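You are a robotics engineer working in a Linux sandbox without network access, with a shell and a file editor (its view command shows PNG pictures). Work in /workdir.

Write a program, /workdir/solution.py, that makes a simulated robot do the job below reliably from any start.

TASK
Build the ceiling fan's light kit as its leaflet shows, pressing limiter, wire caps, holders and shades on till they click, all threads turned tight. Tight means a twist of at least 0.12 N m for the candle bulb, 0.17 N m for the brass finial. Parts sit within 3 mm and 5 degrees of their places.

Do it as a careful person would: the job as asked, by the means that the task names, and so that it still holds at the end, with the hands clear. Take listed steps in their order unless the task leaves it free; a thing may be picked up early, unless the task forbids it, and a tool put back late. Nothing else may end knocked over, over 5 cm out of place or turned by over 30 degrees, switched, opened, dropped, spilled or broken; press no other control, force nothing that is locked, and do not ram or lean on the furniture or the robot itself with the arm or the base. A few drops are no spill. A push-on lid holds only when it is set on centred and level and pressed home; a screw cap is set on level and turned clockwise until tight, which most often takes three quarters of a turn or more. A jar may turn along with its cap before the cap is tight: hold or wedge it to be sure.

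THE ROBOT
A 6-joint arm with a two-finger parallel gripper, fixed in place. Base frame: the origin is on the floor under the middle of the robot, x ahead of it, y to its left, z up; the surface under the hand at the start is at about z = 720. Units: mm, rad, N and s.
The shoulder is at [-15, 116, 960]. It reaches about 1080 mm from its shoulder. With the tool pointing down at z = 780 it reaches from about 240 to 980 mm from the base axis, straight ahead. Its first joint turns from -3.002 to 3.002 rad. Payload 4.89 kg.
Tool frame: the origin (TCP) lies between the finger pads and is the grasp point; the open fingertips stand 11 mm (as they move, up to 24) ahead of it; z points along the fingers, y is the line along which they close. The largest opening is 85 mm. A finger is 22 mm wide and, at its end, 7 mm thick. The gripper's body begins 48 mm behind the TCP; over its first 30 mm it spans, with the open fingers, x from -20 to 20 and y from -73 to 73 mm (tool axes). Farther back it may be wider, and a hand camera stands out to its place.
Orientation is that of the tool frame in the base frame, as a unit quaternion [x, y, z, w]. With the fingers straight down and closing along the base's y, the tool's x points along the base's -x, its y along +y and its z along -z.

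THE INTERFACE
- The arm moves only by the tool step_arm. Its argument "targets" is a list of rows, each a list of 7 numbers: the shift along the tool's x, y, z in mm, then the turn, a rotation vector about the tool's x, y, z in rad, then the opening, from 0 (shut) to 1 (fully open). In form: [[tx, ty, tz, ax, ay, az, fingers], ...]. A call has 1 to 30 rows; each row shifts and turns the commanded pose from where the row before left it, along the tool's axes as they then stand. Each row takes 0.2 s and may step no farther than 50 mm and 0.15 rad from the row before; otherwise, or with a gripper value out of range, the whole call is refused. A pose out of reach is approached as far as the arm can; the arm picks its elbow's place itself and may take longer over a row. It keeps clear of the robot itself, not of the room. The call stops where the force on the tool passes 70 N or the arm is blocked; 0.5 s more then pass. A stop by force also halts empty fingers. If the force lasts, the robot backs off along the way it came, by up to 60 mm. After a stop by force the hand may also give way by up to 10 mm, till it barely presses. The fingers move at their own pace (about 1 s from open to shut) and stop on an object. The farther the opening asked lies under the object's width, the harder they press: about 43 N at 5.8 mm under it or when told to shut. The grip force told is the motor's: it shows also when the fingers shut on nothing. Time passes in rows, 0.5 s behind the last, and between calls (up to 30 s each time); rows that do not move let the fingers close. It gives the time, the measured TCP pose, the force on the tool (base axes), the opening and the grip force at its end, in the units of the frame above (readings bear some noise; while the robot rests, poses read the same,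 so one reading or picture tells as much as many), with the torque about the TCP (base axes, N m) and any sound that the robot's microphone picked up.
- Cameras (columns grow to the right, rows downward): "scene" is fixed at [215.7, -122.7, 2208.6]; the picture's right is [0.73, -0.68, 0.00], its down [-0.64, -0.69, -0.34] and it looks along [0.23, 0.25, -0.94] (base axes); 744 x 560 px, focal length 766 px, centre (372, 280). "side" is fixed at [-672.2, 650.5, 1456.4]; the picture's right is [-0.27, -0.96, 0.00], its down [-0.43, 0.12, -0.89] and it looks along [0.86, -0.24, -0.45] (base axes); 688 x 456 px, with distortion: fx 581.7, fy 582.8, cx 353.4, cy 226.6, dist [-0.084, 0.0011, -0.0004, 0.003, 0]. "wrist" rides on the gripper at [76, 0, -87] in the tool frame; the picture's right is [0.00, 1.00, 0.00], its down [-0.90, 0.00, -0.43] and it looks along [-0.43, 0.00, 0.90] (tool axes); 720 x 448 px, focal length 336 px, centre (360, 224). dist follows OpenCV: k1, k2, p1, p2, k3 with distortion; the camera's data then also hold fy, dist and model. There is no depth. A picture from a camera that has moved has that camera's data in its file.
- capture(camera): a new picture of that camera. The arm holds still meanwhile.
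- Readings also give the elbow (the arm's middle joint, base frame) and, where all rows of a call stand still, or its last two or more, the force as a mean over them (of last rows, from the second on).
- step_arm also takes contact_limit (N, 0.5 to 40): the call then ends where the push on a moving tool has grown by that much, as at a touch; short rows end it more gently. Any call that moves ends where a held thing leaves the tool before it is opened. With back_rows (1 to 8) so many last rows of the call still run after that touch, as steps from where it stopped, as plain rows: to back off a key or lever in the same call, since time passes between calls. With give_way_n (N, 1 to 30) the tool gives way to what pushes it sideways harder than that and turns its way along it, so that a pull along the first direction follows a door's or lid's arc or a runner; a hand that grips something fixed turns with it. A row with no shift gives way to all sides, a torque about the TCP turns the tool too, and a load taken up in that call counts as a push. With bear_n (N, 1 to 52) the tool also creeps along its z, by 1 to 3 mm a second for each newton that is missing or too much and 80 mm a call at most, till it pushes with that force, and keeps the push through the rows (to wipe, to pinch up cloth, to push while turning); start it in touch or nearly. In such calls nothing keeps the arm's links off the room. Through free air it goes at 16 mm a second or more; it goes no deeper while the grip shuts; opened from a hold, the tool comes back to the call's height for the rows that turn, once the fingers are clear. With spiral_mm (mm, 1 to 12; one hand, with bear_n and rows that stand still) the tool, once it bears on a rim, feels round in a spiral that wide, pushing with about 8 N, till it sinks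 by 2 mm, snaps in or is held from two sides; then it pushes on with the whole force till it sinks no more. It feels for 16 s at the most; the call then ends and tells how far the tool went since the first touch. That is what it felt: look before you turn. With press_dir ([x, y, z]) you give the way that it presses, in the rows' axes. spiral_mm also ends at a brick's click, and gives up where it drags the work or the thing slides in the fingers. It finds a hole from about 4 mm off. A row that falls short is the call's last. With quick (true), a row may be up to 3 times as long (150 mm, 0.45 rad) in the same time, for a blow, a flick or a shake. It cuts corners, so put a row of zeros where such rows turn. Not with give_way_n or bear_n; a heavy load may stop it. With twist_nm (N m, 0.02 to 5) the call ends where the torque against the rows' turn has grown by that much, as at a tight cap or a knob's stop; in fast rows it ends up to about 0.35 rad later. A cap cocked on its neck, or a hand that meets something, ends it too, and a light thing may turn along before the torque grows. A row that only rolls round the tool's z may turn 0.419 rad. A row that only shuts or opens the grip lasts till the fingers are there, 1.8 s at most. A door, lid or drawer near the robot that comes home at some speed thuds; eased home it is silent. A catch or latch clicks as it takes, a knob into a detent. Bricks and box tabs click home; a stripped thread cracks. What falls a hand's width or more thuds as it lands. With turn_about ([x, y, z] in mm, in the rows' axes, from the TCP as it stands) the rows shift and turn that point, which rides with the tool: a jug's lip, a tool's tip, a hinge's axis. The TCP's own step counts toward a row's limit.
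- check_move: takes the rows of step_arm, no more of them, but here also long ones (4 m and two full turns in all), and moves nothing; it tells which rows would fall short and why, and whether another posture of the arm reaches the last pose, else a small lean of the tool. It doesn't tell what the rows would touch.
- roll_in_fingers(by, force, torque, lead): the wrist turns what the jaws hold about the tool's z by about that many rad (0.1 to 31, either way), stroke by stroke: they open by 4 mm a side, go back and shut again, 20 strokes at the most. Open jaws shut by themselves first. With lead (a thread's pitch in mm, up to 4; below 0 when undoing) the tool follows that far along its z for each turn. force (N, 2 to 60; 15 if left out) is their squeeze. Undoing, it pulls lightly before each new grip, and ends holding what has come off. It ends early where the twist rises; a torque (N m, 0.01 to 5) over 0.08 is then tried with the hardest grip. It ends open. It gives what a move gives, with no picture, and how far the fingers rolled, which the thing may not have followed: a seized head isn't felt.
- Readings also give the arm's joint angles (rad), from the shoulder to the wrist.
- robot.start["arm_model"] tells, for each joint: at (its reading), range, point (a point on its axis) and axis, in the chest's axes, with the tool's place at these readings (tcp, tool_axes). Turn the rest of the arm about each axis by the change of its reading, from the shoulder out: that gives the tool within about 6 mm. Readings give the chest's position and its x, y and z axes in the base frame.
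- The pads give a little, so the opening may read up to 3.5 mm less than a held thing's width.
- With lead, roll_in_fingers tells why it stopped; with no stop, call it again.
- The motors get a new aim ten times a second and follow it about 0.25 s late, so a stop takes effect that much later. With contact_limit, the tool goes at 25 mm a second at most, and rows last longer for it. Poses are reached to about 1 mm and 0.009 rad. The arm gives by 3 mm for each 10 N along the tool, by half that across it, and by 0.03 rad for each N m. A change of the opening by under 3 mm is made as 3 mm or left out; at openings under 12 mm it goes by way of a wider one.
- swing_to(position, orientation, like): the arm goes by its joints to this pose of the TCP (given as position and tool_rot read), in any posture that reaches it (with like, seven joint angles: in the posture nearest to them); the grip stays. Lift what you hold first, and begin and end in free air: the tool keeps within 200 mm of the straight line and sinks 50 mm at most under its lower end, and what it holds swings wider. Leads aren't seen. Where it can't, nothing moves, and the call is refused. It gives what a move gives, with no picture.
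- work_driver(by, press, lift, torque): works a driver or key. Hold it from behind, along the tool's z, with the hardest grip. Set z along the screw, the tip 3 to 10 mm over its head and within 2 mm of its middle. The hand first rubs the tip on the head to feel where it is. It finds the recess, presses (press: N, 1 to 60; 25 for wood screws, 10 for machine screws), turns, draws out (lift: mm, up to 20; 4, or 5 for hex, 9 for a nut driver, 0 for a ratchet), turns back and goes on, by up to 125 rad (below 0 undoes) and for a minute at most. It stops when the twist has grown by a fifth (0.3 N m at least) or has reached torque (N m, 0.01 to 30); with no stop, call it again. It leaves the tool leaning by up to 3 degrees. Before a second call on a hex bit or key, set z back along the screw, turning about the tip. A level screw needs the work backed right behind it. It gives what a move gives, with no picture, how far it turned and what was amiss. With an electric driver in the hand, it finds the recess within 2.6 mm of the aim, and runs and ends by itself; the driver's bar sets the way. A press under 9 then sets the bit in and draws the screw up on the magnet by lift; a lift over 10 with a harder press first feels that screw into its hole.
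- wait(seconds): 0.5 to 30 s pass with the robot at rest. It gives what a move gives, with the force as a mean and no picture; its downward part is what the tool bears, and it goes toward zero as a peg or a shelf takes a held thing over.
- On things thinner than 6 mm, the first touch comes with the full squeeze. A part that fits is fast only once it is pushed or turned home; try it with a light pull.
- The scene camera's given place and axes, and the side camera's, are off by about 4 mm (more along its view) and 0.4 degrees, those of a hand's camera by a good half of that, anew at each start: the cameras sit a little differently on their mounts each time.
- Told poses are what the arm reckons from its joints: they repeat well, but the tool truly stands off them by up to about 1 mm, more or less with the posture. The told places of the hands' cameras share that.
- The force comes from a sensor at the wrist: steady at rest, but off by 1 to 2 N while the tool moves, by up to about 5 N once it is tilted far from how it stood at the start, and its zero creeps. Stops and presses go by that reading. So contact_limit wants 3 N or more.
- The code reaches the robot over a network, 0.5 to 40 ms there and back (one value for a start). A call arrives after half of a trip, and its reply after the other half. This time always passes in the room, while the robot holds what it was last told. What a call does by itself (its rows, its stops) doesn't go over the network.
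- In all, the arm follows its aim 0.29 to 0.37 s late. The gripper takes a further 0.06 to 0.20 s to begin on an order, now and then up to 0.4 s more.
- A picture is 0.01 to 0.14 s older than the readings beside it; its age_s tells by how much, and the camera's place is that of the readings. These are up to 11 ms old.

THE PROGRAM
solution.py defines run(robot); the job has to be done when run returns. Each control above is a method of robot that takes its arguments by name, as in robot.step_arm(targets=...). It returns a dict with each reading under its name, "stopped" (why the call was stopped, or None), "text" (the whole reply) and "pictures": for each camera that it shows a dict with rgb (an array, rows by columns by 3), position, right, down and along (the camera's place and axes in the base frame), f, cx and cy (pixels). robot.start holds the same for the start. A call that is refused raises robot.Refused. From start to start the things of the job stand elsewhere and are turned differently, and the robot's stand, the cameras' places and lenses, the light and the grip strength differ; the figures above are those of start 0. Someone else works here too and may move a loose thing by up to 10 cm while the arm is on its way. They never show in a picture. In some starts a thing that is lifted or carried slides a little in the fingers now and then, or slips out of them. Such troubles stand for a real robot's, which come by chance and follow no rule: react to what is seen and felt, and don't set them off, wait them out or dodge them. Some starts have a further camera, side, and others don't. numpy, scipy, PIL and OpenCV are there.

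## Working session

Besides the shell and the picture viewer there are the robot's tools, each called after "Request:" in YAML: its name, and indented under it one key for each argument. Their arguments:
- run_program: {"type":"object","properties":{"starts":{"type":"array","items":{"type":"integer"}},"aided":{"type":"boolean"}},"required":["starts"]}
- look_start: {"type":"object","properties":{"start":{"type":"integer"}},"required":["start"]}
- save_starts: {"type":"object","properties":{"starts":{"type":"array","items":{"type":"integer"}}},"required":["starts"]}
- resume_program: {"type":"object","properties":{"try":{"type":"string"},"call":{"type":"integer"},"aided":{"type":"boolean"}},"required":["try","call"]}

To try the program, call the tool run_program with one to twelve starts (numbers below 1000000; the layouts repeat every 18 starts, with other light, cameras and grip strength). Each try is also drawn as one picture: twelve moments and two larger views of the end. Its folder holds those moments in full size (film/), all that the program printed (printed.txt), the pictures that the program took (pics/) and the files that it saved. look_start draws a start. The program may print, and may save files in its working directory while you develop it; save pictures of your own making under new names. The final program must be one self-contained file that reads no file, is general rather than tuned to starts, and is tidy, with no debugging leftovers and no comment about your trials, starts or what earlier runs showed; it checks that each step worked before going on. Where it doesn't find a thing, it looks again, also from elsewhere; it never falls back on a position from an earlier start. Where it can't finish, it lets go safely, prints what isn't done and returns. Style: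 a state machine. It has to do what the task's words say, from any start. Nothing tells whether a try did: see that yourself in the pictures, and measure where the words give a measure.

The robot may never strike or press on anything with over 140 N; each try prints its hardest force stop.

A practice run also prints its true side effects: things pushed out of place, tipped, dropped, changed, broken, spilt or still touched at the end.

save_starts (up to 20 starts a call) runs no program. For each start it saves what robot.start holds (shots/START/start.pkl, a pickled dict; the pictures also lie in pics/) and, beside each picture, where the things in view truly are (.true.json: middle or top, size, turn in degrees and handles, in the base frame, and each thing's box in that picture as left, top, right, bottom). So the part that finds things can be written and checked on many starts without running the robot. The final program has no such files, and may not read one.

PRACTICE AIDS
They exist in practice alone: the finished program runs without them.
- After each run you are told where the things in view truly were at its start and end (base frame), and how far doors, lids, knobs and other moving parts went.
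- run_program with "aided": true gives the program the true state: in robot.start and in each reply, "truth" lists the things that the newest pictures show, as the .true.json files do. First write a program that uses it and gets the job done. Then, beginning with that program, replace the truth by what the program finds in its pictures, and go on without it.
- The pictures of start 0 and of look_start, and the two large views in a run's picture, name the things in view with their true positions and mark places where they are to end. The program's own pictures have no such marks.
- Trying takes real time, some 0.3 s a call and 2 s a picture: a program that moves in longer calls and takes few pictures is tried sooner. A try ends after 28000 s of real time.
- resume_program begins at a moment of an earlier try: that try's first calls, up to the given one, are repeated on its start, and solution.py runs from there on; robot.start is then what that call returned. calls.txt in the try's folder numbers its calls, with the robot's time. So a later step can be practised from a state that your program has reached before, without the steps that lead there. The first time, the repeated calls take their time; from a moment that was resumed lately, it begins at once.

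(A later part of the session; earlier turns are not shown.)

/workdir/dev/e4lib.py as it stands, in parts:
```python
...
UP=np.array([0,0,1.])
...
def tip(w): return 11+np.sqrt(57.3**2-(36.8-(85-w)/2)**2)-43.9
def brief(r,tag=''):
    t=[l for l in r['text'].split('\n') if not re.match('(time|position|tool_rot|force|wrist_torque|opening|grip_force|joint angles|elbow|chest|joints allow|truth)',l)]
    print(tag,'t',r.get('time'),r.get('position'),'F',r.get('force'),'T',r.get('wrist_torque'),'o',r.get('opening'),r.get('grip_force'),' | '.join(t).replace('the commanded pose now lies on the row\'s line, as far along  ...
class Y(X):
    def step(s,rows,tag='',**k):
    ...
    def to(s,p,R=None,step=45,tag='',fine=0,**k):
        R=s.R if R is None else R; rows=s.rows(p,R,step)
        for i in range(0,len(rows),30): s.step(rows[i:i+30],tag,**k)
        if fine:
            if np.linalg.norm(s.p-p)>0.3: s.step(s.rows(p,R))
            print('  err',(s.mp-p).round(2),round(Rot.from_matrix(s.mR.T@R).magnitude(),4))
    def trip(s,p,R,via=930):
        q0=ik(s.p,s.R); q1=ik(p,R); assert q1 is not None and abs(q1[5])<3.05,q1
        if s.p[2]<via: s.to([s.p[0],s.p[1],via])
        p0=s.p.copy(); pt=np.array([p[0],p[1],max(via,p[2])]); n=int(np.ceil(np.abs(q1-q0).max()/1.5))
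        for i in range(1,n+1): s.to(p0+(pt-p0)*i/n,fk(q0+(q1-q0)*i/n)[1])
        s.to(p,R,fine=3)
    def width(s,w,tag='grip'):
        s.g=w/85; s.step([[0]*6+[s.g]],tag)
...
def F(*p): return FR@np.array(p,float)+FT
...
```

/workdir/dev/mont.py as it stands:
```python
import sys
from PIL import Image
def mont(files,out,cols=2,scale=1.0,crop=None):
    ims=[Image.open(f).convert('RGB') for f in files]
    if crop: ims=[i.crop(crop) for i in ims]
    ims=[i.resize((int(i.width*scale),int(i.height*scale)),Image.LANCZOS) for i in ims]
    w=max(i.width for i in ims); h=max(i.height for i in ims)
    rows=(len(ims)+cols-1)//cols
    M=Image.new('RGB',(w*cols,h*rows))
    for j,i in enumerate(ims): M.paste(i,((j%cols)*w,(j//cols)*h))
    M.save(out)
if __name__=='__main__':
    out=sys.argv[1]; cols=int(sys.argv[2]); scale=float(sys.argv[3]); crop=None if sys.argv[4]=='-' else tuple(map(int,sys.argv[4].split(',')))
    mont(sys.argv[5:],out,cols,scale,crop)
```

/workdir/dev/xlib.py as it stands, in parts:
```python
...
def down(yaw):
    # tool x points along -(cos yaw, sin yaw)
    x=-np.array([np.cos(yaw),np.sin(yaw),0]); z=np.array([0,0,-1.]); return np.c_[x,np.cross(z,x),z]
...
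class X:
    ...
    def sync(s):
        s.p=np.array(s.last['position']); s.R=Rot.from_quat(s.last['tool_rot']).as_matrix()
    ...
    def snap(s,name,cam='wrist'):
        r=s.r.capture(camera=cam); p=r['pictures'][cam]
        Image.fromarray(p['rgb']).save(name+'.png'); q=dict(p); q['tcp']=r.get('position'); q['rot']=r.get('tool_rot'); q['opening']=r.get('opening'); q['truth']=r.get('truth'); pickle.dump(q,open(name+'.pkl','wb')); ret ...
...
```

```bash
cd /workdir; cat dev/xlib.py dev/kin.py dev/e4lib.py dev/e6.py; tail -5 runs/009_start0/calls.txt
```

```text
import numpy as np, pickle, json
from scipy.spatial.transform import Rotation as Rot
from PIL import Image
def unit(v):
    v=np.asarray(v,float); return v/np.linalg.norm(v)
CAM_P=np.array([76.,0,-87]); CAM_A=unit([-0.4327,0,0.9015]); CAM_R=np.array([0,1.,0]); CAM_D=np.cross(CAM_A,CAM_R)
def down(yaw):
    # tool x points along -(cos yaw, sin yaw)
    x=-np.array([np.cos(yaw),np.sin(yaw),0]); z=np.array([0,0,-1.]); return np.c_[x,np.cross(z,x),z]
def cam_pose(eye,target,yaw):
    a=unit(np.array(target,float)-eye)
    r=np.array([-np.sin(yaw),np.cos(yaw),0.]); r=unit(r-a*(r@a)); d=np.cross(a,r)
    R=np.c_[r,d,a]@np.c_[CAM_R,CAM_D,CAM_A].T
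    return np.array(eye)-R@CAM_P,R
class X:
    def __init__(s,robot):
        s.r=robot; s.last=robot.start; s.p=np.array(robot.start['position']); s.R=Rot.from_quat(robot.start['tool_rot']).as_matrix(); s.g=1.0; s.n=0
    def rows(s,p,R,step=45,rs=0.14,g=None):
        g=s.g if g is None else g
        rv=Rot.from_matrix(s.R.T@R).as_rotvec(); d=np.array(p,float)-s.p
        n=max(1,int(np.ceil(max(np.linalg.norm(d)/step,np.linalg.norm(rv)/rs))))
        out=[];Rc=s.R
        for i in range(n):
            out.append(list(Rc.T@d/n)+list(rv/n)+[g]); Rc=Rc@Rot.from_rotvec(rv/n).as_matrix()
        return out
    def sync(s):
        s.p=np.array(s.last['position']); s.R=Rot.from_quat(s.last['tool_rot']).as_matrix()
    def go(s,p,R=None,step=45,rs=0.14,g=None,**k):
        R=s.R if R is None else R
        if g is not None: s.g=g
        rows=s.rows(p,R,step,rs)
        for i in range(0,len(rows),30):
            s.last=s.r.step_arm(targets=[[float(x) for x in r] for r in rows[i:i+30]],**k)
            if s.last['stopped']: break
        s.p=np.array(p,float); s.R=R
        print('go',np.round(p,1),'->',s.last['position'],'f',s.last['force'],'open',s.last['opening'],s.last['stopped'], 'pics',list(s.last.get('pictures',{})))
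        if s.last['stopped']: print(s.last['text']); s.sync()
        return s.last
    def grip(s,g):
        s.g=g; s.last=s.r.step_arm(targets=[[0,0,0,0,0,0,g]]); print('grip',g,s.last['opening'],s.last['grip_force']); return s.last
    def snap(s,name,cam='wrist'):
        r=s.r.capture(camera=cam); p=r['pictures'][cam]
        Image.fromarray(p['rgb']).save(name+'.png'); q=dict(p); q['tcp']=r.get('position'); q['rot']=r.get('tool_rot'); q['opening']=r.get('opening'); q['truth']=r.get('truth'); pickle.dump(q,open(name+'.pkl','wb')); return p
def ray(p,u,v): return p['along']+p['right']*(u-p['cx'])/p['f']+p['down']*(v-p['cy'])/p['f']
def onz(p,u,v,z):
    d=ray(p,u,v); return p['position']+d*(z-p['position'][2])/d[2]
import numpy as np
UP=np.array([0,0,1.])
SH=np.array([60.,0,960]); UPPER,FORE,SIDE,WRIST,HAND=425.,392.,134.,100.,242.1
def fk(q):
    q1,q2,q3,q4,q5,q6=q
    er=np.array([np.cos(q1),np.sin(q1),0]); el=np.cross(UP,er); d=lambda a: np.sin(a)*er+np.cos(a)*UP
    ph=q2+q3-q4+np.pi/2; w=d(ph); z=d(ph+np.pi/2)*np.sin(q5)+el*np.cos(q5)
    wc=SH+UPPER*d(q2)+FORE*d(q2+q3)+SIDE*el+WRIST*w
    x=-w*np.cos(q6)+np.cross(z,-w)*np.sin(q6)
    return wc+HAND*z,np.c_[x,np.cross(z,x),z]
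def ik(p,R):
    z=R[:,2]; wc=p-HAND*z-SH; r=np.hypot(wc[0],wc[1])
    if r<SIDE+20: return None
    q1=np.arctan2(wc[1],wc[0])-np.arcsin(SIDE/r)
    er=np.array([np.cos(q1),np.sin(q1),0]); el=np.cross(UP,er)
    q5=np.arccos(z@el); ph=np.arctan2(z@er,z[2])%(2*np.pi)-np.pi/2
    w=np.sin(ph)*er+np.cos(ph)*UP; a=wc-WRIST*w; ar,az=a@er,a[2]
    c=(ar*ar+az*az-UPPER**2-FORE**2)/(2*UPPER*FORE)
    if abs(c)>1: return None
    q3=np.arccos(c); q2=np.arctan2(ar,az)-np.arctan2(FORE*np.sin(q3),UPPER+FORE*c)
    return np.array([q1,q2,q3,q2+q3+np.pi/2-ph,q5,np.arctan2(R[:,0]@np.cross(z,-w),-R[:,0]@w)])
import re
UP=np.array([0,0,1.])
def hz(deg): return np.array([np.cos(np.radians(deg)),np.sin(np.radians(deg)),0])
def tool(z,x):
    z=unit(z); x=unit(x-z*(x@z)); return np.c_[x,np.cross(z,x),z]
def tip(w): return 11+np.sqrt(57.3**2-(36.8-(85-w)/2)**2)-43.9
def brief(r,tag=''):
    t=[l for l in r['text'].split('\n') if not re.match('(time|position|tool_rot|force|wrist_torque|opening|grip_force|joint angles|elbow|chest|joints allow|truth)',l)]
    print(tag,'t',r.get('time'),r.get('position'),'F',r.get('force'),'T',r.get('wrist_torque'),'o',r.get('opening'),r.get('grip_force'),' | '.join(t).replace('the commanded pose now lies on the row\'s line, as far along as the tool got','')[:400])
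class Y(X):
    def step(s,rows,tag='',**k):
        s.last=s.r.step_arm(targets=[[float(a) for a in r] for r in rows],**k)
        for r in rows: s.p=s.p+s.R@r[:3]; s.R=s.R@Rot.from_rotvec(r[3:6]).as_matrix()
        s.mp=np.array(s.last['position']); s.mR=Rot.from_quat(s.last['tool_rot']).as_matrix()
        e=s.mp-s.p; rv=Rot.from_matrix(s.R.T@s.mR).as_rotvec()
        if s.last['stopped'] or 'bear_n' in k or np.linalg.norm(e)>1.6: s.p=s.mp.copy()
        else: s.p=s.p+0.25*e
        s.R=s.mR if np.linalg.norm(rv)>0.016 else s.R@Rot.from_rotvec(rv*0.1).as_matrix()
        if tag or s.last['stopped'] or 'heard' in s.last['text']: brief(s.last,tag)
        return s.last
    def to(s,p,R=None,step=45,tag='',fine=0,**k):
        R=s.R if R is None else R; rows=s.rows(p,R,step)
        for i in range(0,len(rows),30): s.step(rows[i:i+30],tag,**k)
        if fine:
            if np.linalg.norm(s.p-p)>0.3: s.step(s.rows(p,R))
            print('  err',(s.mp-p).round(2),round(Rot.from_matrix(s.mR.T@R).magnitude(),4))
    def trip(s,p,R,via=930):
        q0=ik(s.p,s.R); q1=ik(p,R); assert q1 is not None and abs(q1[5])<3.05,q1
        if s.p[2]<via: s.to([s.p[0],s.p[1],via])
        p0=s.p.copy(); pt=np.array([p[0],p[1],max(via,p[2])]); n=int(np.ceil(np.abs(q1-q0).max()/1.5))
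        for i in range(1,n+1): s.to(p0+(pt-p0)*i/n,fk(q0+(q1-q0)*i/n)[1])
        s.to(p,R,fine=3)
    def width(s,w,tag='grip'):
        s.g=w/85; s.step([[0]*6+[s.g]],tag)
    def still(s,n,tag,**k): return s.step([[0]*6+[s.g]]*n,tag,**k)
FR=Rot.from_euler('z',-48.536,degrees=True).as_matrix(); FT=np.array([512.16,312.89,721.24])
def F(*p): return FR@np.array(p,float)+FT
def carry(x,Rg,pg,Ro,po,Rd,pd):
    D=Rd@Ro.T; return pd+D@(pg-po),D@Rg
def axes(a,y): y=unit(y-a*(y@a)); return np.c_[np.cross(y,a),y,a]
def run(robot):
    x=Y(robot); x.g=0; x.to(x.p+UP*70); x.sync()
    # cover
    po=np.array([853.66,212.45,720.7]); R=down(0.3); pg=po+UP*(44.5+tip(24))
    x.g=50/85; x.trip(pg+UP*25,R); x.to(pg,R,fine=1); x.width(0); x.to(pg+UP*60,tag='lift'); x.snap('covheld')
    pd=F(0,0,73)+pg-po
    x.trip(pd+UP*40,R,via=960); x.snap('covover'); x.to(pd-UP*3,step=3,contact_limit=4,tag='down'); print('gap',x.mp-pd)
    x.width(45); x.to(x.p+UP*60); x.snap('covdone')
    # finial
    yaw=28.7; h=hz(yaw); po=np.array([736.01,153.77,732.6]); pg=po+h*11; pg[2]=724+tip(24); R=down(np.radians(yaw))
    x.g=40/85; x.trip(pg+UP*30,R); x.to(pg,R,fine=1); x.width(0); x.to(pg+UP*40,tag='lift'); x.snap('finheld0')
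    yaw=-135; h=hz(yaw); pg=np.array([780,-50,pg[2]-0.2]); R=down(np.radians(yaw)); po=pg-h*11; po[2]=732.5
    x.trip(pg+UP*15,R); x.to(pg,R,step=4,fine=1); x.width(40); x.to(pg+UP*40); x.snap('finput')
    Ro=axes(h,np.cross(UP,h)); th=np.radians(55); z=-h*np.sin(th)-UP*np.cos(th); Rg=tool(z,UP)
    corner=po+h*16; corner[2]=723; pg=corner+Rg[:,0]*11-z*tip(24)
    x.trip(pg-z*15+UP*20,Rg,via=800); x.to(pg,Rg,fine=1,tag='at'); x.width(0); x.to(pg+UP*40,tag='lift'); x.snap('finheld')
    for yy in (90,-90):
        p,R=carry(x,Rg,pg,Ro,po,axes(UP,FR@hz(yy)),F(0,0,127))
        if (FR.T@R[:,2])[0]>0: break
    x.trip(p+UP*22,R,via=950); x.snap('finover'); x.to(p,step=1.5,contact_limit=3,tag='down'); print('gap',x.mp-p); x.snap('finon')
    x.width(40); x.to(x.p-R[:,2]*30+UP*10); x.snap('finfree'); x.snap('finfree_s','side')
139 170.3 s capture
140 171.7 s step_arm
141 172.5 s step_arm
142 172.5 s capture
143 172.7 s capture
```

```bash
cd /workdir; python dev/mont.py v/m.png 3 0.7 - runs/009_start0/covheld.png runs/009_start0/covover.png runs/009_start0/covdone.png runs/009_start0/finheld.png runs/009_start0/finover.png runs/009_start0/finfree.png; cat runs/009_start0/printed.txt | tail -30 | cut -c1-300
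```

```text
  err [-0.36  0.85  0.25] 0.008
  err [-0.56  0.65  0.05] 0.008
grip t 121.4 [852.9, 213.2, 789.1] F [-0.1, -0.3, 0.9] T [0.01, 0.0, 0.0] o 24.1 43.1 mean force: [-0.05, -0.17, 0.74]
lift t 122.4 [853.2, 212.6, 849.3] F [0.3, -0.1, -0.7] T [0.02, 0.05, -0.01] o 24.1 42.6 
  err [ 0.64 -0.19  0.41] 0.0069
down t 131.0 [512.6, 312.6, 862.9] F [-0.4, -0.2, 0.5] T [0.02, -0.03, 0.0] o 24.1 42.8 stopped in row 15: the force on the tool changed by as much as was asked; 
gap [ 0.44       -0.29        0.10738812]
grip t 132.2 [512.7, 312.6, 862.9] F [-0.1, -0.2, 0.5] T [0.04, -0.02, 0.0] o 44.8 0.1 mean force: [-0.19, -0.2, 0.5]
  err [ 0.24  0.05 -0.15] 0.0054
  err [-0.26 -0.05  0.05] 0.0054
grip t 140.7 [745.4, 159.0, 748.0] F [-0.3, 0.4, 0.4] T [-0.07, -0.04, 0.0] o 24.9 42.5 mean force: [-0.28, 0.45, 0.33]
lift t 141.5 [746.0, 158.8, 788.4] F [-0.7, 0.4, -0.1] T [-0.05, -0.1, -0.03] o 24.9 43.0 
  err [-0.1   0.2  -0.65] 0.0054
  err [-0.2   0.3   0.25] 0.0051
grip t 152.8 [779.8, -49.7, 748.1] F [-0.1, 0.2, 0.0] T [-0.04, -0.02, 0.01] o 39.5 0.0 mean force: [0.06, 0.04, 0.16]
  err [-0.01 -0.21 -0.21] 0.0088
at t 158.2 [766.8, -62.8, 745.7] F [1.1, 0.2, 0.4] T [-0.02, 0.1, 0.09] o 39.5 0.1 
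  err [-0.19  0.21 -0.11] 0.0034
grip t 159.6 [766.8, -62.9, 745.7] F [1.3, 0.0, 0.3] T [0.02, 0.1, 0.11] o 24.4 42.8 mean force: [0.92, -0.07, 0.3]
lift t 160.4 [766.7, -62.8, 785.7] F [1.2, 0.3, -0.3] T [0.01, 0.1, 0.07] o 24.4 42.8 
  err [ 0.15  0.14 -0.03] 0.0015
down t 170.2 [503.7, 322.6, 886.7] F [0.3, -0.5, -0.1] T [-0.04, 0.03, 0.02] o 24.4 43.0 stopped in row 11: the force on the tool changed by as much as was asked; 
gap [ 0.35101189 -0.26165512  9.06659461]
grip t 171.7 [503.7, 322.6, 886.7] F [0.0, -0.7, 0.0] T [0.05, -0.02, 0.03] o 40.3 0.1 mean force: [0.13, -0.57, -0.24]
```

View /workdir/v/m.png

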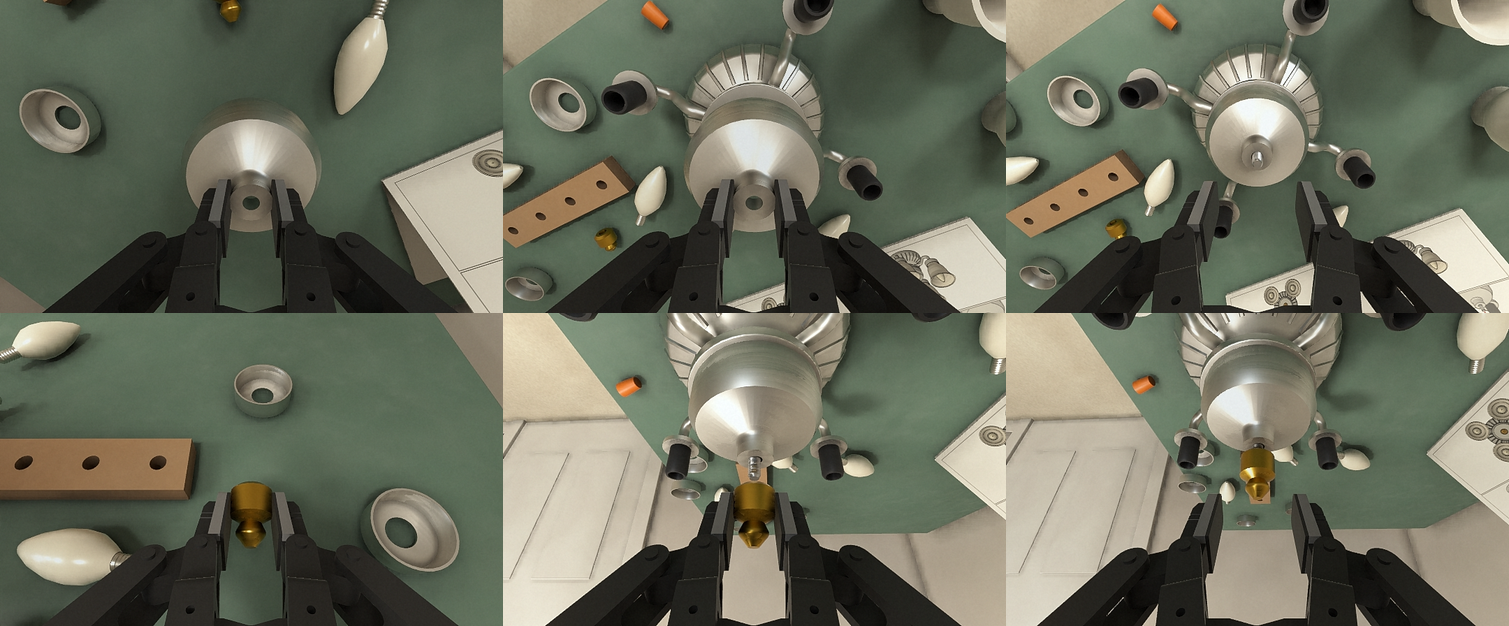

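View /workdir/start0/pics/000_scene.png

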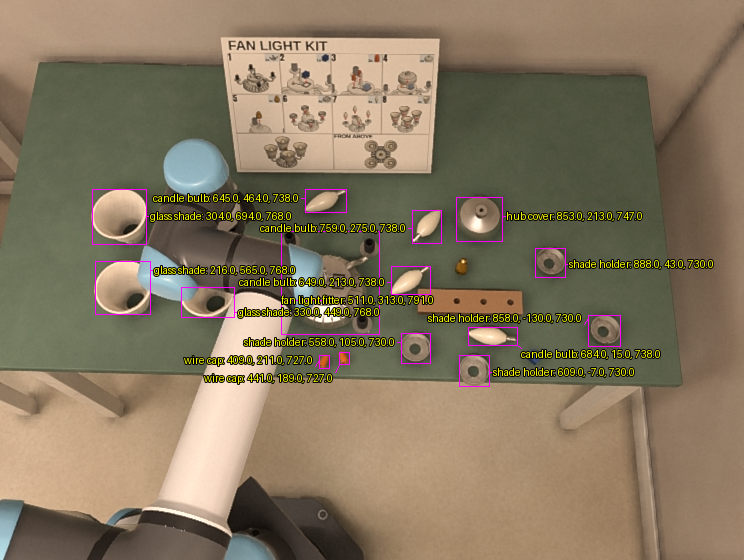

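```bash
cd /workdir; cat > dev/e7.py <<'EOF'
def run(robot):
    x=Y(robot); x.g=40/85; x.to(x.p+UP*30); x.sync()
    R=down(0.3); pg=F(0,0,140+tip(24))
    x.trip(pg+UP*40,R,via=940); x.snap('finabove'); x.to(pg,R,fine=1,tag='at')
    for i in range(8):
        r=robot.roll_in_fingers(by=3.14,force=15,torque=0.2,lead=2.0); brief(r,'roll%d'%i); print(r.get('joint angles'))
        x.last=r; x.sync(); x.g=r['opening']/85
        x.snap('roll%d'%i,'wrist')
        if 'twist' in r['text'] and i>0: break
    x.width(45); x.to(x.p+UP*50); x.snap('findone')
EOF
cat dev/xlib.py dev/kin.py dev/e4lib.py dev/e7.py > solution.py
```

```text
(no output)
```

Request:
resume_program:
  try: "009_start0"
  call: 141

```text
start 0: the program ran to its end; ended at 329 s after 24 calls; force stops 0; side effects: none; picture: runs/010_start0/film.png
truly, at the start (base frame, mm): fan light fitter middle [511.0, 313.0, 791.0], turned -49.0 degrees; hub cover middle [853.0, 213.0, 747.0], turned 170.0 degrees; shade holder middle [558.0, 105.0, 730.0], turned -49.0 degrees; candle bulb middle [645.0, 464.0, 738.0], turned 163.0 degrees; glass shade middle [304.0, 694.0, 768.0], turned -138.0 degrees; shade holder middle [609.0, -7.0, 730.0], turned -41.0 degrees; candle bulb middle [649.0, 213.0, 738.0], turned 171.0 degrees; glass shade middle [414.0, 591.0, 768.0], turned 175.0 degrees; shade holder middle [858.0, -130.0, 730.0], turned -92.0 degrees; candle bulb middle [759.0, 275.0, 738.0], turned 9.0 degrees; glass shade middle [330.0, 449.0, 768.0], turned -42.0 degrees; shade holder middle [888.0, 43.0, 730.0], turned 15.0 degrees; candle bulb middle [684.0, 15.0, 738.0], turned 127.0 degrees; glass shade middle [216.0, 565.0, 768.0], turned 152.0 degrees; wire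 cap middle [409.0, 211.0, 727.0], turned 26.0 degrees; wire cap middle [441.0, 189.0, 727.0], turned 64.0 degrees
truly, at the end (base frame, mm): fan light fitter middle [511.0, 313.0, 791.0], turned -48.0 degrees; hub cover middle [512.0, 313.0, 821.0], turned 170.0 degrees; shade holder middle [558.0, 105.0, 730.0], turned -49.0 degrees; candle bulb middle [645.0, 464.0, 738.0], turned 163.0 degrees; glass shade middle [304.0, 694.0, 768.0], turned -138.0 degrees; shade holder middle [609.0, -7.0, 730.0], turned -41.0 degrees; candle bulb middle [649.0, 213.0, 738.0], turned 171.0 degrees; glass shade middle [414.0, 591.0, 768.0], turned 175.0 degrees; shade holder middle [858.0, -130.0, 730.0], turned -92.0 degrees; candle bulb middle [759.0, 275.0, 738.0], turned 9.0 degrees; glass shade middle [330.0, 449.0, 768.0], turned -42.0 degrees; shade holder middle [888.0, 43.0, 730.0], turned 15.0 degrees; candle bulb middle [684.0, 15.0, 738.0], turned 127.0 degrees; glass shade middle [216.0, 565.0, 768.0], turned 152.0 degrees; wire cap middle [512.0, 340.0, 807.0], turned 137.0 degrees; wire cap middle [441.0, 189.0, 727.0], turned 64.0 degrees
  err [ 0.44 -0.19  0.61] 0.0041
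at t 177.7 [512.6, 312.8, 885.3] F [0.1, 0.5, 0.2] T [-0.06, 0.01, 0.0] o 40.0 0.0 
  err [ 0.44 -0.09  0.01] 0.0041
roll0 t 196.4 [512.2, 313.0, 885.0] F [0.1, 0.4, 0.5] T [-0.05, 0.01, -0.01] o 37.2 0.0 mean force: [-0.01, 0.31, 0.41] | fingers rolled: 3.142 | strokes: 3
[0.361, 0.295, 0.0, 1.934, 2.231, 1.574, 0.063]
roll1 t 215.2 [512.0, 312.9, 884.5] F [0.3, 0.5, 0.4] T [-0.07, 0.03, -0.01] o 37.2 0.2 mean force: [0.31, 0.44, 0.5] | fingers rolled: 3.142 | strokes: 3
[0.361, 0.295, 0.0, 1.936, 2.229, 1.574, 0.063]
roll2 t 234.0 [512.0, 313.0, 884.2] F [0.0, 0.5, 0.0] T [-0.08, -0.01, -0.01] o 36.4 0.1 mean force: [-0.17, 0.42, 0.06] | fingers rolled: 3.142 | strokes: 3
[0.365, 0.297, 0.0, 1.932, 2.227, 1.581, 0.065]
roll3 t 252.8 [512.3, 313.2, 883.5] F [-0.2, 0.2, 0.4] T [-0.03, -0.01, -0.01] o 36.7 0.0 mean force: [-0.03, 0.26, 0.2] | fingers rolled: 3.142 | strokes: 3
[0.365, 0.298, 0.0, 1.93, 2.225, 1.583, 0.066]
roll4 t 271.6 [512.2, 313.2, 883.2] F [0.0, 0.0, 0.3] T [0.0, 0.01, -0.02] o 36.7 0.0 mean force: [-0.11, 0.15, 0.28] | fingers rolled: 3.142 | strokes: 3
[0.367, 0.3, 0.0, 1.929, 2.225, 1.587, 0.073]
roll5 t 290.1 [512.0, 313.3, 883.1] F [-0.4, 0.1, 0.3] T [-0.02, -0.04, -0.02] o 35.6 0.0 mean force: [-0.34, -0.03, 0.15] | fingers rolled: 3.142 | strokes: 3
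[0.372, 0.3, 0.0, 1.932, 2.232, 1.597, 0.079]
roll6 t 308.9 [512.1, 313.4, 883.1] F [-0.2, 0.0, 0.7] T [0.0, -0.02, -0.03] o 35.6 0.1 mean force: [-0.14, -0.06, 0.51] | fingers rolled: 3.142 | strokes: 3
[0.372, 0.302, 0.0, 1.93, 2.229, 1.597, 0.075]
roll7 t 326.8 [511.8, 313.5, 882.6] F [-0.1, 0.0, 0.4] T [0.01, -0.01, -0.01] o 35.6 0.0 mean force: [-0.28, -0.11, 0.39] | fingers rolled: 3.142 | strokes: 3
[0.379, 0.302, 0.0, 1.932, 2.238, 1.613, 0.086]
grip t 328.0 [511.8, 313.5, 882.6] F [-0.2, 0.1, 0.5] T [-0.01, -0.03, -0.02] o 45.6 0.0 mean force: [-0.37, -0.09, 0.41]
```

```bash
cd /workdir; python dev/mont.py v/m.png 5 1.4 260,200,460,400 runs/010_start0/roll0.png runs/010_start0/roll1.png runs/010_start0/roll2.png runs/010_start0/roll3.png runs/010_start0/roll4.png runs/010_start0/roll5.png runs/010_start0/roll6.png runs/010_start0/roll7.png runs/010_start0/finabove.png runs/010_start0/findone.png; ls runs/010_start0
```

```text
calls.txt
film
film.png
finabove.pkl
finabove.png
findone.pkl
findone.png
pics
printed.txt
roll0.pkl
roll0.png
roll1.pkl
roll1.png
roll2.pkl
roll2.png
roll3.pkl
roll3.png
roll4.pkl
roll4.png
roll5.pkl
roll5.png
roll6.pkl
roll6.png
roll7.pkl
roll7.png
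solution.py
```

View /workdir/v/m.png

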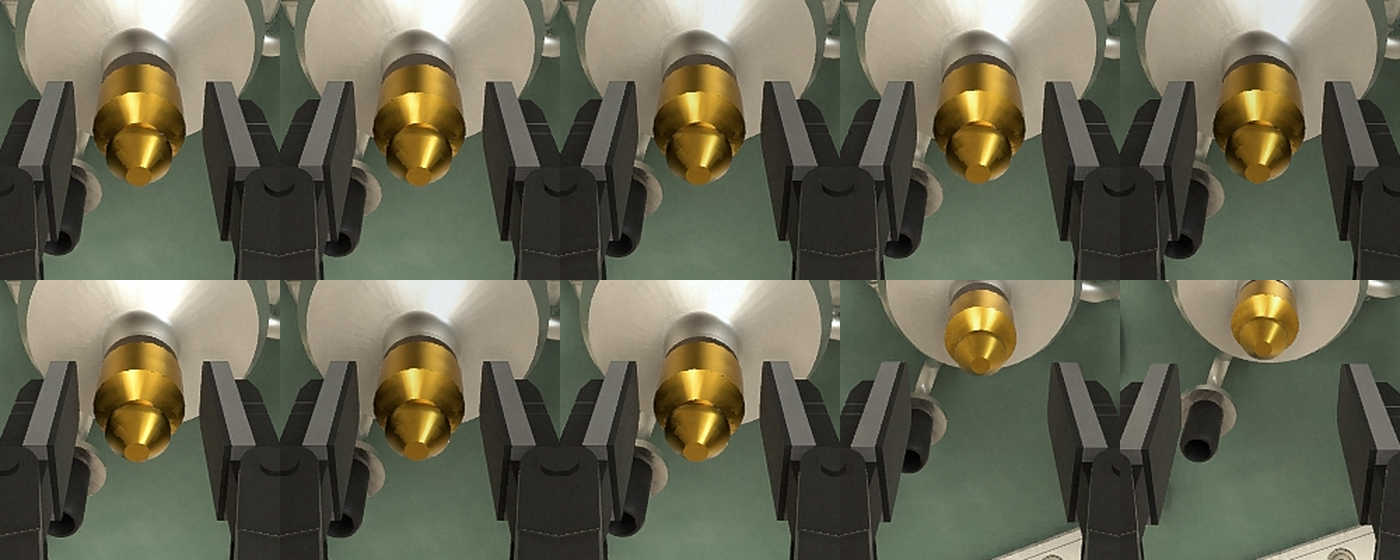

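```bash
cd /workdir; cat runs/010_start0/calls.txt | tail -8; cat > dev/e8.py <<'EOF'
def tr(r,names=('finial','fitter')):
    for t in r.get('truth') or []:
        if any(n in t.get('name','') for n in names): print('   ',{k:v for k,v in t.items() if k not in('box','size','handles')})
def run(robot):
    x=Y(robot); x.g=robot.start['opening']/85
    r=robot.capture(camera='side'); print([ (t.get('name')) for t in r['truth']]); tr(r)
    for i in range(6):
        r=robot.roll_in_fingers(by=6.28,force=15,torque=0.2,lead=1.5); brief(r,'roll%d'%i); print(r.get('joint angles'))
        x.last=r; x.sync(); x.g=r['opening']/85
        tr(robot.capture(camera='wrist'))
        if r['fingers rolled']<6: break
    x.width(45); x.to(x.p+UP*50); x.snap('findone')
EOF
cat dev/xlib.py dev/kin.py dev/e4lib.py dev/e8.py > solution.py; grep -n roll runs/010_start0/calls.txt
```

```text
158 290.1 s capture
159 308.9 s roll_in_fingers
160 308.9 s capture
161 326.8 s roll_in_fingers
162 326.8 s capture
163 328.0 s step_arm
164 329.0 s step_arm
165 329.0 s capture
147:147 196.4 s roll_in_fingers
149:149 215.2 s roll_in_fingers
151:151 234.0 s roll_in_fingers
153:153 252.8 s roll_in_fingers
155:155 271.6 s roll_in_fingers
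157:157 290.1 s roll_in_fingers
159:159 308.9 s roll_in_fingers
161:161 326.8 s roll_in_fingers
```

Request:
resume_program:
  try: "010_start0"
  call: 161
  aided: true

```text
start 0: the program ran to its end; ended at 401 s after 10 calls; force stops 0; side effects: none; picture: runs/011_start0/film.png
truly, at the start (base frame, mm): fan light fitter middle [511.0, 313.0, 791.0], turned -49.0 degrees; hub cover middle [853.0, 213.0, 747.0], turned 170.0 degrees; shade holder middle [558.0, 105.0, 730.0], turned -49.0 degrees; candle bulb middle [645.0, 464.0, 738.0], turned 163.0 degrees; glass shade middle [304.0, 694.0, 768.0], turned -138.0 degrees; shade holder middle [609.0, -7.0, 730.0], turned -41.0 degrees; candle bulb middle [649.0, 213.0, 738.0], turned 171.0 degrees; glass shade middle [414.0, 591.0, 768.0], turned 175.0 degrees; shade holder middle [858.0, -130.0, 730.0], turned -92.0 degrees; candle bulb middle [759.0, 275.0, 738.0], turned 9.0 degrees; glass shade middle [330.0, 449.0, 768.0], turned -42.0 degrees; shade holder middle [888.0, 43.0, 730.0], turned 15.0 degrees; candle bulb middle [684.0, 15.0, 738.0], turned 127.0 degrees; glass shade middle [216.0, 565.0, 768.0], turned 152.0 degrees; wire cap middle [409.0, 211.0, 727.0], turned 26.0 degrees; wire cap middle [441.0, 189.0, 727.0], turned 64.0 degrees
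truly, at the end (base frame, mm): fan light fitter middle [511.0, 313.0, 791.0], turned -49.0 degrees; hub cover middle [512.0, 313.0, 821.0], turned 170.0 degrees; shade holder middle [558.0, 105.0, 730.0], turned -49.0 degrees; candle bulb middle [645.0, 464.0, 738.0], turned 163.0 degrees; glass shade middle [304.0, 694.0, 768.0], turned -138.0 degrees; shade holder middle [609.0, -7.0, 730.0], turned -41.0 degrees; candle bulb middle [649.0, 213.0, 738.0], turned 171.0 degrees; glass shade middle [414.0, 591.0, 768.0], turned 175.0 degrees; shade holder middle [858.0, -130.0, 730.0], turned -92.0 degrees; candle bulb middle [759.0, 275.0, 738.0], turned 9.0 degrees; glass shade middle [330.0, 449.0, 768.0], turned -42.0 degrees; shade holder middle [888.0, 43.0, 730.0], turned 15.0 degrees; candle bulb middle [684.0, 15.0, 738.0], turned 127.0 degrees; glass shade middle [216.0, 565.0, 768.0], turned 152.0 degrees; wire cap middle [441.0, 189.0, 727.0], turned 64.0 degrees; brass finial middle [511.0, 313.0, 866.0], turned 120.0 degrees
['fan light fitter', 'hub cover', 'shade holder', 'candle bulb', 'glass shade', 'shade holder', 'candle bulb', 'glass shade', 'shade holder', 'candle bulb', 'glass shade', 'shade holder', 'candle bulb', 'glass shade', 'wire cap', 'brass finial']
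    {'name': 'fan light fitter', 'centre': [511.0, 313.0, 791.0], 'yaw': -48.0, 'tilt': 0, 'foot_top_z': [720.0, 862.0]}
    {'name': 'brass finial', 'centre': [511.0, 313.0, 868.0], 'yaw': 129.0, 'tilt': 0, 'foot_top_z': [851.0, 886.0]}
roll0 t 356.3 [510.9, 313.6, 881.5] F [0.2, -0.1, 0.4] T [0.01, 0.02, -0.01] o 35.6 0.2 mean force: [0.13, 0.07, 0.27] | fingers rolled: 6.283 | strokes: 4
[0.387, 0.307, 0.0, 1.927, 2.231, 1.628, 0.084]
    {'name': 'fan light fitter', 'centre': [511.0, 313.0, 791.0], 'yaw': -48.0, 'tilt': 0, 'foot_top_z': [720.0, 862.0]}
    {'name': 'brass finial', 'centre': [511.0, 313.0, 867.0], 'yaw': 129.0, 'tilt': 0, 'foot_top_z': [849.0, 884.0]}
roll1 t 387.1 [512.2, 313.7, 880.0] F [0.2, 0.4, 0.4] T [-0.05, 0.03, -0.01] o 35.6 0.0 mean force: [0.12, 0.16, 0.36] | fingers rolled: 6.283 | strokes: 4
[0.386, 0.311, 0.0, 1.929, 2.234, 1.625, 0.082]
    {'name': 'fan light fitter', 'centre': [511.0, 313.0, 791.0], 'yaw': -48.0, 'tilt': 0, 'foot_top_z': [720.0, 862.0]}
    {'name': 'brass finial', 'centre': [511.0, 313.0, 866.0], 'yaw': 129.0, 'tilt': 0, 'foot_top_z': [848.0, 883.0]}
roll2 t 399.2 [512.3, 313.5, 880.3] F [-0.3, 0.3, 0.5] T [-0.03, -0.05, -0.01] o 35.6 0.1 mean force: [-0.18, 0.27, 0.58] | fingers rolled: 0.017 | strokes: 2 | stopped: the twist at the wrist rose to the torque asked for
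[0.377, 0.305, 0.0, 1.937, 2.246, 1.607, 0.223]
    {'name': 'fan light fitter', 'centre': [511.0, 313.0, 791.0], 'yaw': -49.0, 'tilt': 0, 'foot_top_z': [720.0, 862.0]}
    {'name': 'brass finial', 'centre': [511.0, 313.0, 866.0], 'yaw': 120.0, 'tilt': 0, 'foot_top_z': [848.0, 883.0]}
grip t 400.2 [512.3, 313.5, 880.3] F [-0.2, 0.4, 0.6] T [-0.05, -0.04, -0.01] o 45.6 0.0 mean force: [-0.23, 0.26, 0.61]
```

```bash
cd /workdir; tail -11 runs/011_start0/calls.txt; cat > dev/e9.py <<'EOF'
def tr(r,names=('finial','fitter')):
    print('    ',[(t['centre'],t['yaw'],t['tilt']) for t in r.get('truth') or [] if any(n in t.get('name','') for n in names)])
def run(robot):
    x=Y(robot); x.g=robot.start['opening']/85
    x.width(0)
    for i in range(22):
        x.step([[0,0,0,0,0,0.04,0]]+[[0]*7]*3,'t%d'%i); print(round(x.last['joint angles'][6],3),end='')
        if i%3==2: tr(robot.capture(camera='wrist'))
    x.width(45); x.to(x.p+UP*50); x.snap('findone')
EOF
cat dev/xlib.py dev/kin.py dev/e4lib.py dev/e9.py > solution.py
```

```text
161 326.8 s roll_in_fingers
162 326.8 s capture
163 356.3 s roll_in_fingers
164 356.3 s capture
165 387.1 s roll_in_fingers
166 387.1 s capture
167 399.2 s roll_in_fingers
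168 399.2 s capture
169 400.2 s step_arm
170 401.2 s step_arm
171 401.2 s capture
```

Request:
resume_program:
  try: "011_start0"
  call: 165
  aided: true

```text
start 0: the program ran to its end; ended at 422 s after 33 calls; force stops 0; side effects: none; picture: runs/012_start0/film.png
truly, at the start (base frame, mm): fan light fitter middle [511.0, 313.0, 791.0], turned -49.0 degrees; hub cover middle [853.0, 213.0, 747.0], turned 170.0 degrees; shade holder middle [558.0, 105.0, 730.0], turned -49.0 degrees; candle bulb middle [645.0, 464.0, 738.0], turned 163.0 degrees; glass shade middle [304.0, 694.0, 768.0], turned -138.0 degrees; shade holder middle [609.0, -7.0, 730.0], turned -41.0 degrees; candle bulb middle [649.0, 213.0, 738.0], turned 171.0 degrees; glass shade middle [414.0, 591.0, 768.0], turned 175.0 degrees; shade holder middle [858.0, -130.0, 730.0], turned -92.0 degrees; candle bulb middle [759.0, 275.0, 738.0], turned 9.0 degrees; glass shade middle [330.0, 449.0, 768.0], turned -42.0 degrees; shade holder middle [888.0, 43.0, 730.0], turned 15.0 degrees; candle bulb middle [684.0, 15.0, 738.0], turned 127.0 degrees; glass shade middle [216.0, 565.0, 768.0], turned 152.0 degrees; wire cap middle [409.0, 211.0, 727.0], turned 26.0 degrees; wire cap middle [441.0, 189.0, 727.0], turned 64.0 degrees
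truly, at the end (base frame, mm): fan light fitter middle [511.0, 313.0, 791.0], turned -75.0 degrees; hub cover middle [512.0, 312.0, 821.0], turned 144.0 degrees; shade holder middle [558.0, 105.0, 730.0], turned -49.0 degrees; candle bulb middle [645.0, 464.0, 738.0], turned 163.0 degrees; glass shade middle [304.0, 694.0, 768.0], turned -138.0 degrees; shade holder middle [609.0, -7.0, 730.0], turned -41.0 degrees; candle bulb middle [649.0, 213.0, 738.0], turned 171.0 degrees; glass shade middle [414.0, 591.0, 768.0], turned 175.0 degrees; shade holder middle [858.0, -130.0, 730.0], turned -92.0 degrees; candle bulb middle [759.0, 275.0, 738.0], turned 9.0 degrees; glass shade middle [330.0, 449.0, 768.0], turned -42.0 degrees; shade holder middle [888.0, 43.0, 730.0], turned 15.0 degrees; candle bulb middle [684.0, 15.0, 738.0], turned 127.0 degrees; glass shade middle [216.0, 565.0, 768.0], turned 152.0 degrees; wire cap middle [441.0, 189.0, 727.0], turned 64.0 degrees; brass finial middle [511.0, 313.0, 866.0], turned 88.0 degrees
13.0, 866.0], 118.0, 0)]
t6 t 398.1 [511.3, 313.7, 880.4] F [-1.7, -0.7, 1.0] T [0.43, 0.01, 0.17] o 24.1 43.0 mean force: [-1.13, -0.09, 0.89]
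0.354t7 t 399.5 [511.7, 313.5, 880.3] F [-0.3, 0.0, 0.6] T [0.12, -0.08, 0.33] o 24.4 42.6 mean force: [-1.18, 0.44, 0.86]
0.394t8 t 400.9 [511.3, 313.6, 880.3] F [-0.4, 0.8, 0.1] T [0.17, -0.02, 0.38] o 24.4 42.4 mean force: [-1.01, 0.18, 0.74]
0.435     [([511.0, 313.0, 791.0], -53.0, 0), ([511.0, 313.0, 866.0], 113.0, 0)]
t9 t 402.4 [511.7, 313.2, 880.3] F [0.5, -0.3, 0.8] T [0.33, -0.12, 0.23] o 24.4 42.7 mean force: [-0.33, -0.15, 1.01]
0.475t10 t 403.8 [511.3, 313.3, 880.3] F [-1.3, 0.9, 0.0] T [0.16, -0.14, 0.34] o 24.4 42.7 mean force: [-1.7, 0.51, 0.56]
0.51t11 t 405.2 [511.3, 313.6, 880.3] F [-2.1, 0.3, 0.5] T [0.48, -0.2, 0.26] o 24.1 42.9 mean force: [-1.6, 0.46, 0.86]
0.553     [([510.0, 313.0, 791.0], -58.0, 0), ([510.0, 313.0, 866.0], 107.0, 0)]
t12 t 406.6 [511.5, 313.2, 880.3] F [-0.6, -0.2, 0.3] T [-0.08, 0.06, 0.22] o 24.1 42.9 mean force: [-0.95, -0.06, 0.59]
0.595t13 t 408.0 [511.2, 313.5, 880.3] F [-1.4, 2.2, 0.2] T [0.06, 0.08, 0.24] o 24.1 43.1 mean force: [-2.31, 1.13, 0.59]
0.634t14 t 409.4 [511.6, 313.1, 880.2] F [-2.4, -0.4, 1.4] T [0.06, -0.1, 0.24] o 24.1 43.1 mean force: [-1.33, 0.72, 0.93]
0.672     [([511.0, 312.0, 791.0], -63.0, 0), ([511.0, 312.0, 866.0], 100.0, 0)]
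t15 t 410.9 [511.7, 313.6, 880.1] F [-2.2, -1.7, 0.1] T [0.43, -0.22, 0.26] o 24.1 42.6 mean force: [-2.13, -0.86, 0.56]
0.719t16 t 412.3 [512.2, 313.4, 880.1] F [0.9, 0.3, 0.2] T [0.05, -0.06, 0.27] o 24.1 42.7 mean force: [-0.81, 0.07, 0.63]
0.759t17 t 413.7 [511.9, 313.5, 880.1] F [-1.8, 0.2, 0.6] T [-0.05, 0.12, 0.18] o 24.4 43.2 mean force: [-1.55, 0.05, 0.51]
0.794     [([511.0, 313.0, 791.0], -69.0, 0), ([511.0, 313.0, 866.0], 94.0, 0)]
t18 t 415.3 [511.7, 313.6, 880.1] F [-0.8, -0.9, 0.7] T [0.31, -0.11, 0.26] o 24.4 42.9 mean force: [-0.94, 0.08, 0.97]
0.833t19 t 416.7 [511.9, 313.3, 880.0] F [0.0, -1.1, 0.1] T [0.42, -0.2, 0.26] o 24.4 42.9 mean force: [-0.13, -0.92, 0.51]
0.876t20 t 418.1 [511.7, 313.6, 880.0] F [0.0, 1.2, 0.2] T [0.12, -0.04, 0.29] o 24.4 42.9 mean force: [-0.74, 0.53, 0.74]
0.916     [([511.0, 313.0, 791.0], -73.0, 0), ([511.0, 313.0, 866.0], 90.0, 0)]
t21 t 419.5 [512.1, 313.2, 880.0] F [-1.0, -1.2, 2.0] T [0.06, -0.07, 0.2] o 24.4 42.5 mean force: [-0.03, -0.07, 0.95]
0.953grip t 420.7 [512.0, 313.3, 880.0] F [0.0, 0.2, 0.3] T [-0.02, 0.0, -0.01] o 45.1 0.0 mean force: [0.1, 0.01, 0.22]
```

```bash
cd /workdir; head -12 runs/012_start0/printed.txt | cut -c1-200
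```

```text
grip t 388.2 [511.8, 313.7, 880.3] F [0.1, 0.4, 0.4] T [-0.03, -0.01, -0.01] o 24.1 42.5 mean force: [-0.05, 0.27, 0.59]
t0 t 389.7 [511.8, 313.6, 880.3] F [0.1, 0.1, 1.0] T [-0.02, 0.01, 0.06] o 24.1 43.6 mean force: [0.23, 0.31, 0.59]
0.119t1 t 391.1 [511.8, 313.6, 880.3] F [-0.1, -0.4, 1.1] T [-0.07, 0.05, 0.05] o 24.1 42.9 mean force: [0.31, -0.1, 0.48]
0.161t2 t 392.5 [511.8, 313.6, 880.3] F [-0.1, -0.7, 1.1] T [0.05, 0.01, 0.12] o 24.1 42.7 mean force: [0.0, -0.66, 0.72]
0.197     [([511.0, 313.0, 791.0], -48.0, 0), ([511.0, 313.0, 866.0], 123.0, 0)]
t3 t 393.9 [511.8, 313.6, 880.3] F [0.7, -0.6, 0.4] T [0.13, 0.12, 0.26] o 24.1 43.1 mean force: [0.44, -0.67, 0.88]
0.237t4 t 395.3 [511.8, 313.6, 880.3] F [0.0, -0.6, 1.2] T [0.16, 0.16, 0.21] o 24.1 43.1 mean force: [0.6, -0.37, 0.54]
0.276t5 t 396.7 [511.6, 313.6, 880.3] F [-2.0, -0.8, 1.7] T [0.43, 0.06, 0.17] o 24.1 43.3 mean force: [-1.08, -0.45, 1.07]
0.316     [([511.0, 313.0, 791.0], -49.0, 0), ([511.0, 313.0, 866.0], 118.0, 0)]
t6 t 398.1 [511.3, 313.7, 880.4] F [-1.7, -0.7, 1.0] T [0.43, 0.01, 0.17] o 24.1 43.0 mean force: [-1.13, -0.09, 0.89]
0.354t7 t 399.5 [511.7, 313.5, 880.3] F [-0.3, 0.0, 0.6] T [0.12, -0.08, 0.33] o 24.4 42.6 mean force: [-1.18, 0.44, 0.86]
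0.394t8 t 400.9 [511.3, 313.6, 880.3] F [-0.4, 0.8, 0.1] T [0.17, -0.02, 0.38] o 24.4 42.4 mean force: [-1.01, 0.18, 0.74]
```

```bash
cd /workdir; cat > dev/e9.py <<'EOF'
def tr(r,names=('finial','fitter')):
    print('    ',[(t['centre'],t['yaw'],t['tilt']) for t in r.get('truth') or [] if any(n in t.get('name','') for n in names)])
def run(robot):
    x=Y(robot); x.g=robot.start['opening']/85
    x.width(0)
    for i in range(18):
        x.step([[0,0,0,0,0,0.02,0]]*3+[[0]*7]*3,'t%d'%i,bear_n=25); print(round(x.last['joint angles'][6],3),end='')
        if i%2==1: tr(robot.capture(camera='wrist'))
    x.width(45); x.to(x.p+UP*50); x.snap('findone')
EOF
cat dev/xlib.py dev/kin.py dev/e4lib.py dev/e9.py > solution.py
```

```text
(no output)
```

Request:
resume_program:
  try: "011_start0"
  call: 165
  aided: true

```text
start 0: the program ran to its end; ended at 424 s after 31 calls; force stops 0; side effects: none; picture: runs/013_start0/film.png
truly, at the start (base frame, mm): fan light fitter middle [511.0, 313.0, 791.0], turned -49.0 degrees; hub cover middle [853.0, 213.0, 747.0], turned 170.0 degrees; shade holder middle [558.0, 105.0, 730.0], turned -49.0 degrees; candle bulb middle [645.0, 464.0, 738.0], turned 163.0 degrees; glass shade middle [304.0, 694.0, 768.0], turned -138.0 degrees; shade holder middle [609.0, -7.0, 730.0], turned -41.0 degrees; candle bulb middle [649.0, 213.0, 738.0], turned 171.0 degrees; glass shade middle [414.0, 591.0, 768.0], turned 175.0 degrees; shade holder middle [858.0, -130.0, 730.0], turned -92.0 degrees; candle bulb middle [759.0, 275.0, 738.0], turned 9.0 degrees; glass shade middle [330.0, 449.0, 768.0], turned -42.0 degrees; shade holder middle [888.0, 43.0, 730.0], turned 15.0 degrees; candle bulb middle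 [684.0, 15.0, 738.0], turned 127.0 degrees; glass shade middle [216.0, 565.0, 768.0], turned 152.0 degrees; wire cap middle [409.0, 211.0, 727.0], turned 26.0 degrees; wire cap middle [441.0, 189.0, 727.0], turned 64.0 degrees
truly, at the end (base frame, mm): fan light fitter middle [512.0, 313.0, 791.0], turned -48.0 degrees; hub cover middle [512.0, 313.0, 821.0], turned 170.0 degrees; shade holder middle [558.0, 105.0, 730.0], turned -49.0 degrees; candle bulb middle [645.0, 464.0, 738.0], turned 163.0 degrees; glass shade middle [304.0, 694.0, 768.0], turned -138.0 degrees; shade holder middle [609.0, -7.0, 730.0], turned -41.0 degrees; candle bulb middle [649.0, 213.0, 738.0], turned 171.0 degrees; glass shade middle [414.0, 591.0, 768.0], turned 175.0 degrees; shade holder middle [858.0, -130.0, 730.0], turned -92.0 degrees; candle bulb middle [759.0, 275.0, 738.0], turned 9.0 degrees; glass shade middle [330.0, 449.0, 768.0], turned -42.0 degrees; shade holder middle [888.0, 43.0, 730.0], turned 15.0 degrees; candle bulb middle [684.0, 15.0, 738.0], turned 127.0 degrees; glass shade middle [216.0, 565.0, 768.0], turned 152.0 degrees; wire cap middle [441.0, 189.0, 727.0], turned 64.0 degrees; brass finial middle [512.0, 313.0, 866.0], turned 114.0 degrees
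0.1, 23.74]
0.309     [([511.0, 313.0, 791.0], -48.0, 0), ([511.0, 313.0, 866.0], 121.0, 0)]
t4 t 397.3 [512.6, 313.6, 874.9] F [-4.0, -1.1, 26.2] T [0.42, 0.02, 0.2] o 24.4 43.2 mean force: [-3.71, -0.81, 24.62]
0.37t5 t 399.1 [512.6, 313.5, 874.5] F [-3.4, -1.2, 23.3] T [0.46, 0.09, 0.32] o 24.4 42.8 mean force: [-3.42, -1.5, 24.36]
0.431     [([511.0, 313.0, 791.0], -48.0, 0), ([511.0, 313.0, 866.0], 118.0, 0)]
t6 t 401.0 [512.7, 313.3, 874.0] F [-3.7, -0.8, 24.0] T [0.35, 0.13, 0.26] o 24.9 42.9 mean force: [-3.6, -1.07, 24.69]
0.492t7 t 402.8 [512.9, 313.2, 873.7] F [-4.3, -1.7, 25.9] T [0.43, 0.13, 0.3] o 25.2 42.6 mean force: [-3.98, -1.52, 25.07]
0.55     [([511.0, 313.0, 791.0], -48.0, 0), ([511.0, 313.0, 866.0], 117.0, 0)]
t8 t 404.6 [512.8, 313.2, 873.5] F [-4.5, -1.7, 24.6] T [0.43, 0.06, 0.27] o 25.2 43.2 mean force: [-4.51, -1.65, 24.64]
0.607t9 t 406.4 [512.2, 313.4, 873.5] F [-4.2, -1.2, 22.9] T [0.41, -0.03, 0.29] o 25.2 43.5 mean force: [-5.09, -1.53, 24.55]
0.668     [([511.0, 313.0, 791.0], -48.0, 0), ([511.0, 313.0, 866.0], 117.0, 0)]
t10 t 408.2 [512.0, 313.3, 873.4] F [-7.4, -0.3, 25.4] T [0.68, -0.12, 0.26] o 25.2 42.8 mean force: [-7.11, -0.04, 25.13]
0.731t11 t 410.0 [511.9, 313.4, 873.4] F [-6.2, 0.4, 25.2] T [0.49, 0.01, 0.28] o 24.9 42.8 mean force: [-6.7, 0.0, 25.31]
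0.787     [([511.0, 313.0, 791.0], -48.0, 0), ([511.0, 313.0, 866.0], 116.0, 0)]
t12 t 411.9 [511.9, 313.5, 873.2] F [-6.6, 0.2, 24.4] T [0.32, 0.08, 0.1] o 24.9 43.1 mean force: [-6.74, 0.49, 24.69]
0.852t13 t 413.7 [511.7, 313.7, 873.2] F [-6.2, 0.9, 22.2] T [0.39, -0.04, 0.14] o 24.4 43.0 mean force: [-7.32, 0.36, 24.42]
0.916     [([511.0, 313.0, 791.0], -48.0, 0), ([511.0, 313.0, 866.0], 116.0, 0)]
t14 t 415.5 [511.4, 314.0, 873.2] F [-10.5, -0.1, 26.1] T [0.24, 0.17, 0.1] o 24.4 43.1 mean force: [-9.88, -0.07, 25.28]
0.979t15 t 417.3 [511.2, 313.9, 873.0] F [-8.5, 3.4, 25.5] T [0.12, -0.08, -0.17] o 24.4 42.6 mean force: [-9.0, 2.2, 24.59]
1.054     [([511.0, 313.0, 791.0], -48.0, 0), ([511.0, 313.0, 866.0], 116.0, 0)]
t16 t 419.1 [511.3, 313.9, 872.2] F [-10.2, 1.9, 24.8] T [0.51, -0.19, 0.23] o 24.1 42.8 mean force: [-9.2, 2.19, 24.25]
1.098t17 t 420.9 [511.3, 314.0, 872.1] F [-10.2, 1.8, 25.7] T [0.38, 0.02, 0.35] o 23.5 42.8 mean force: [-8.87, 2.35, 24.35]
1.15     [([512.0, 313.0, 791.0], -48.0, 0), ([512.0, 313.0, 866.0], 114.0, 0)]
grip t 423.0 [511.3, 314.0, 872.1] F [-0.1, -0.2, 0.6] T [0.03, -0.01, 0.0] o 45.6 0.1 mean force: [-0.27, -0.18, 0.65]
```

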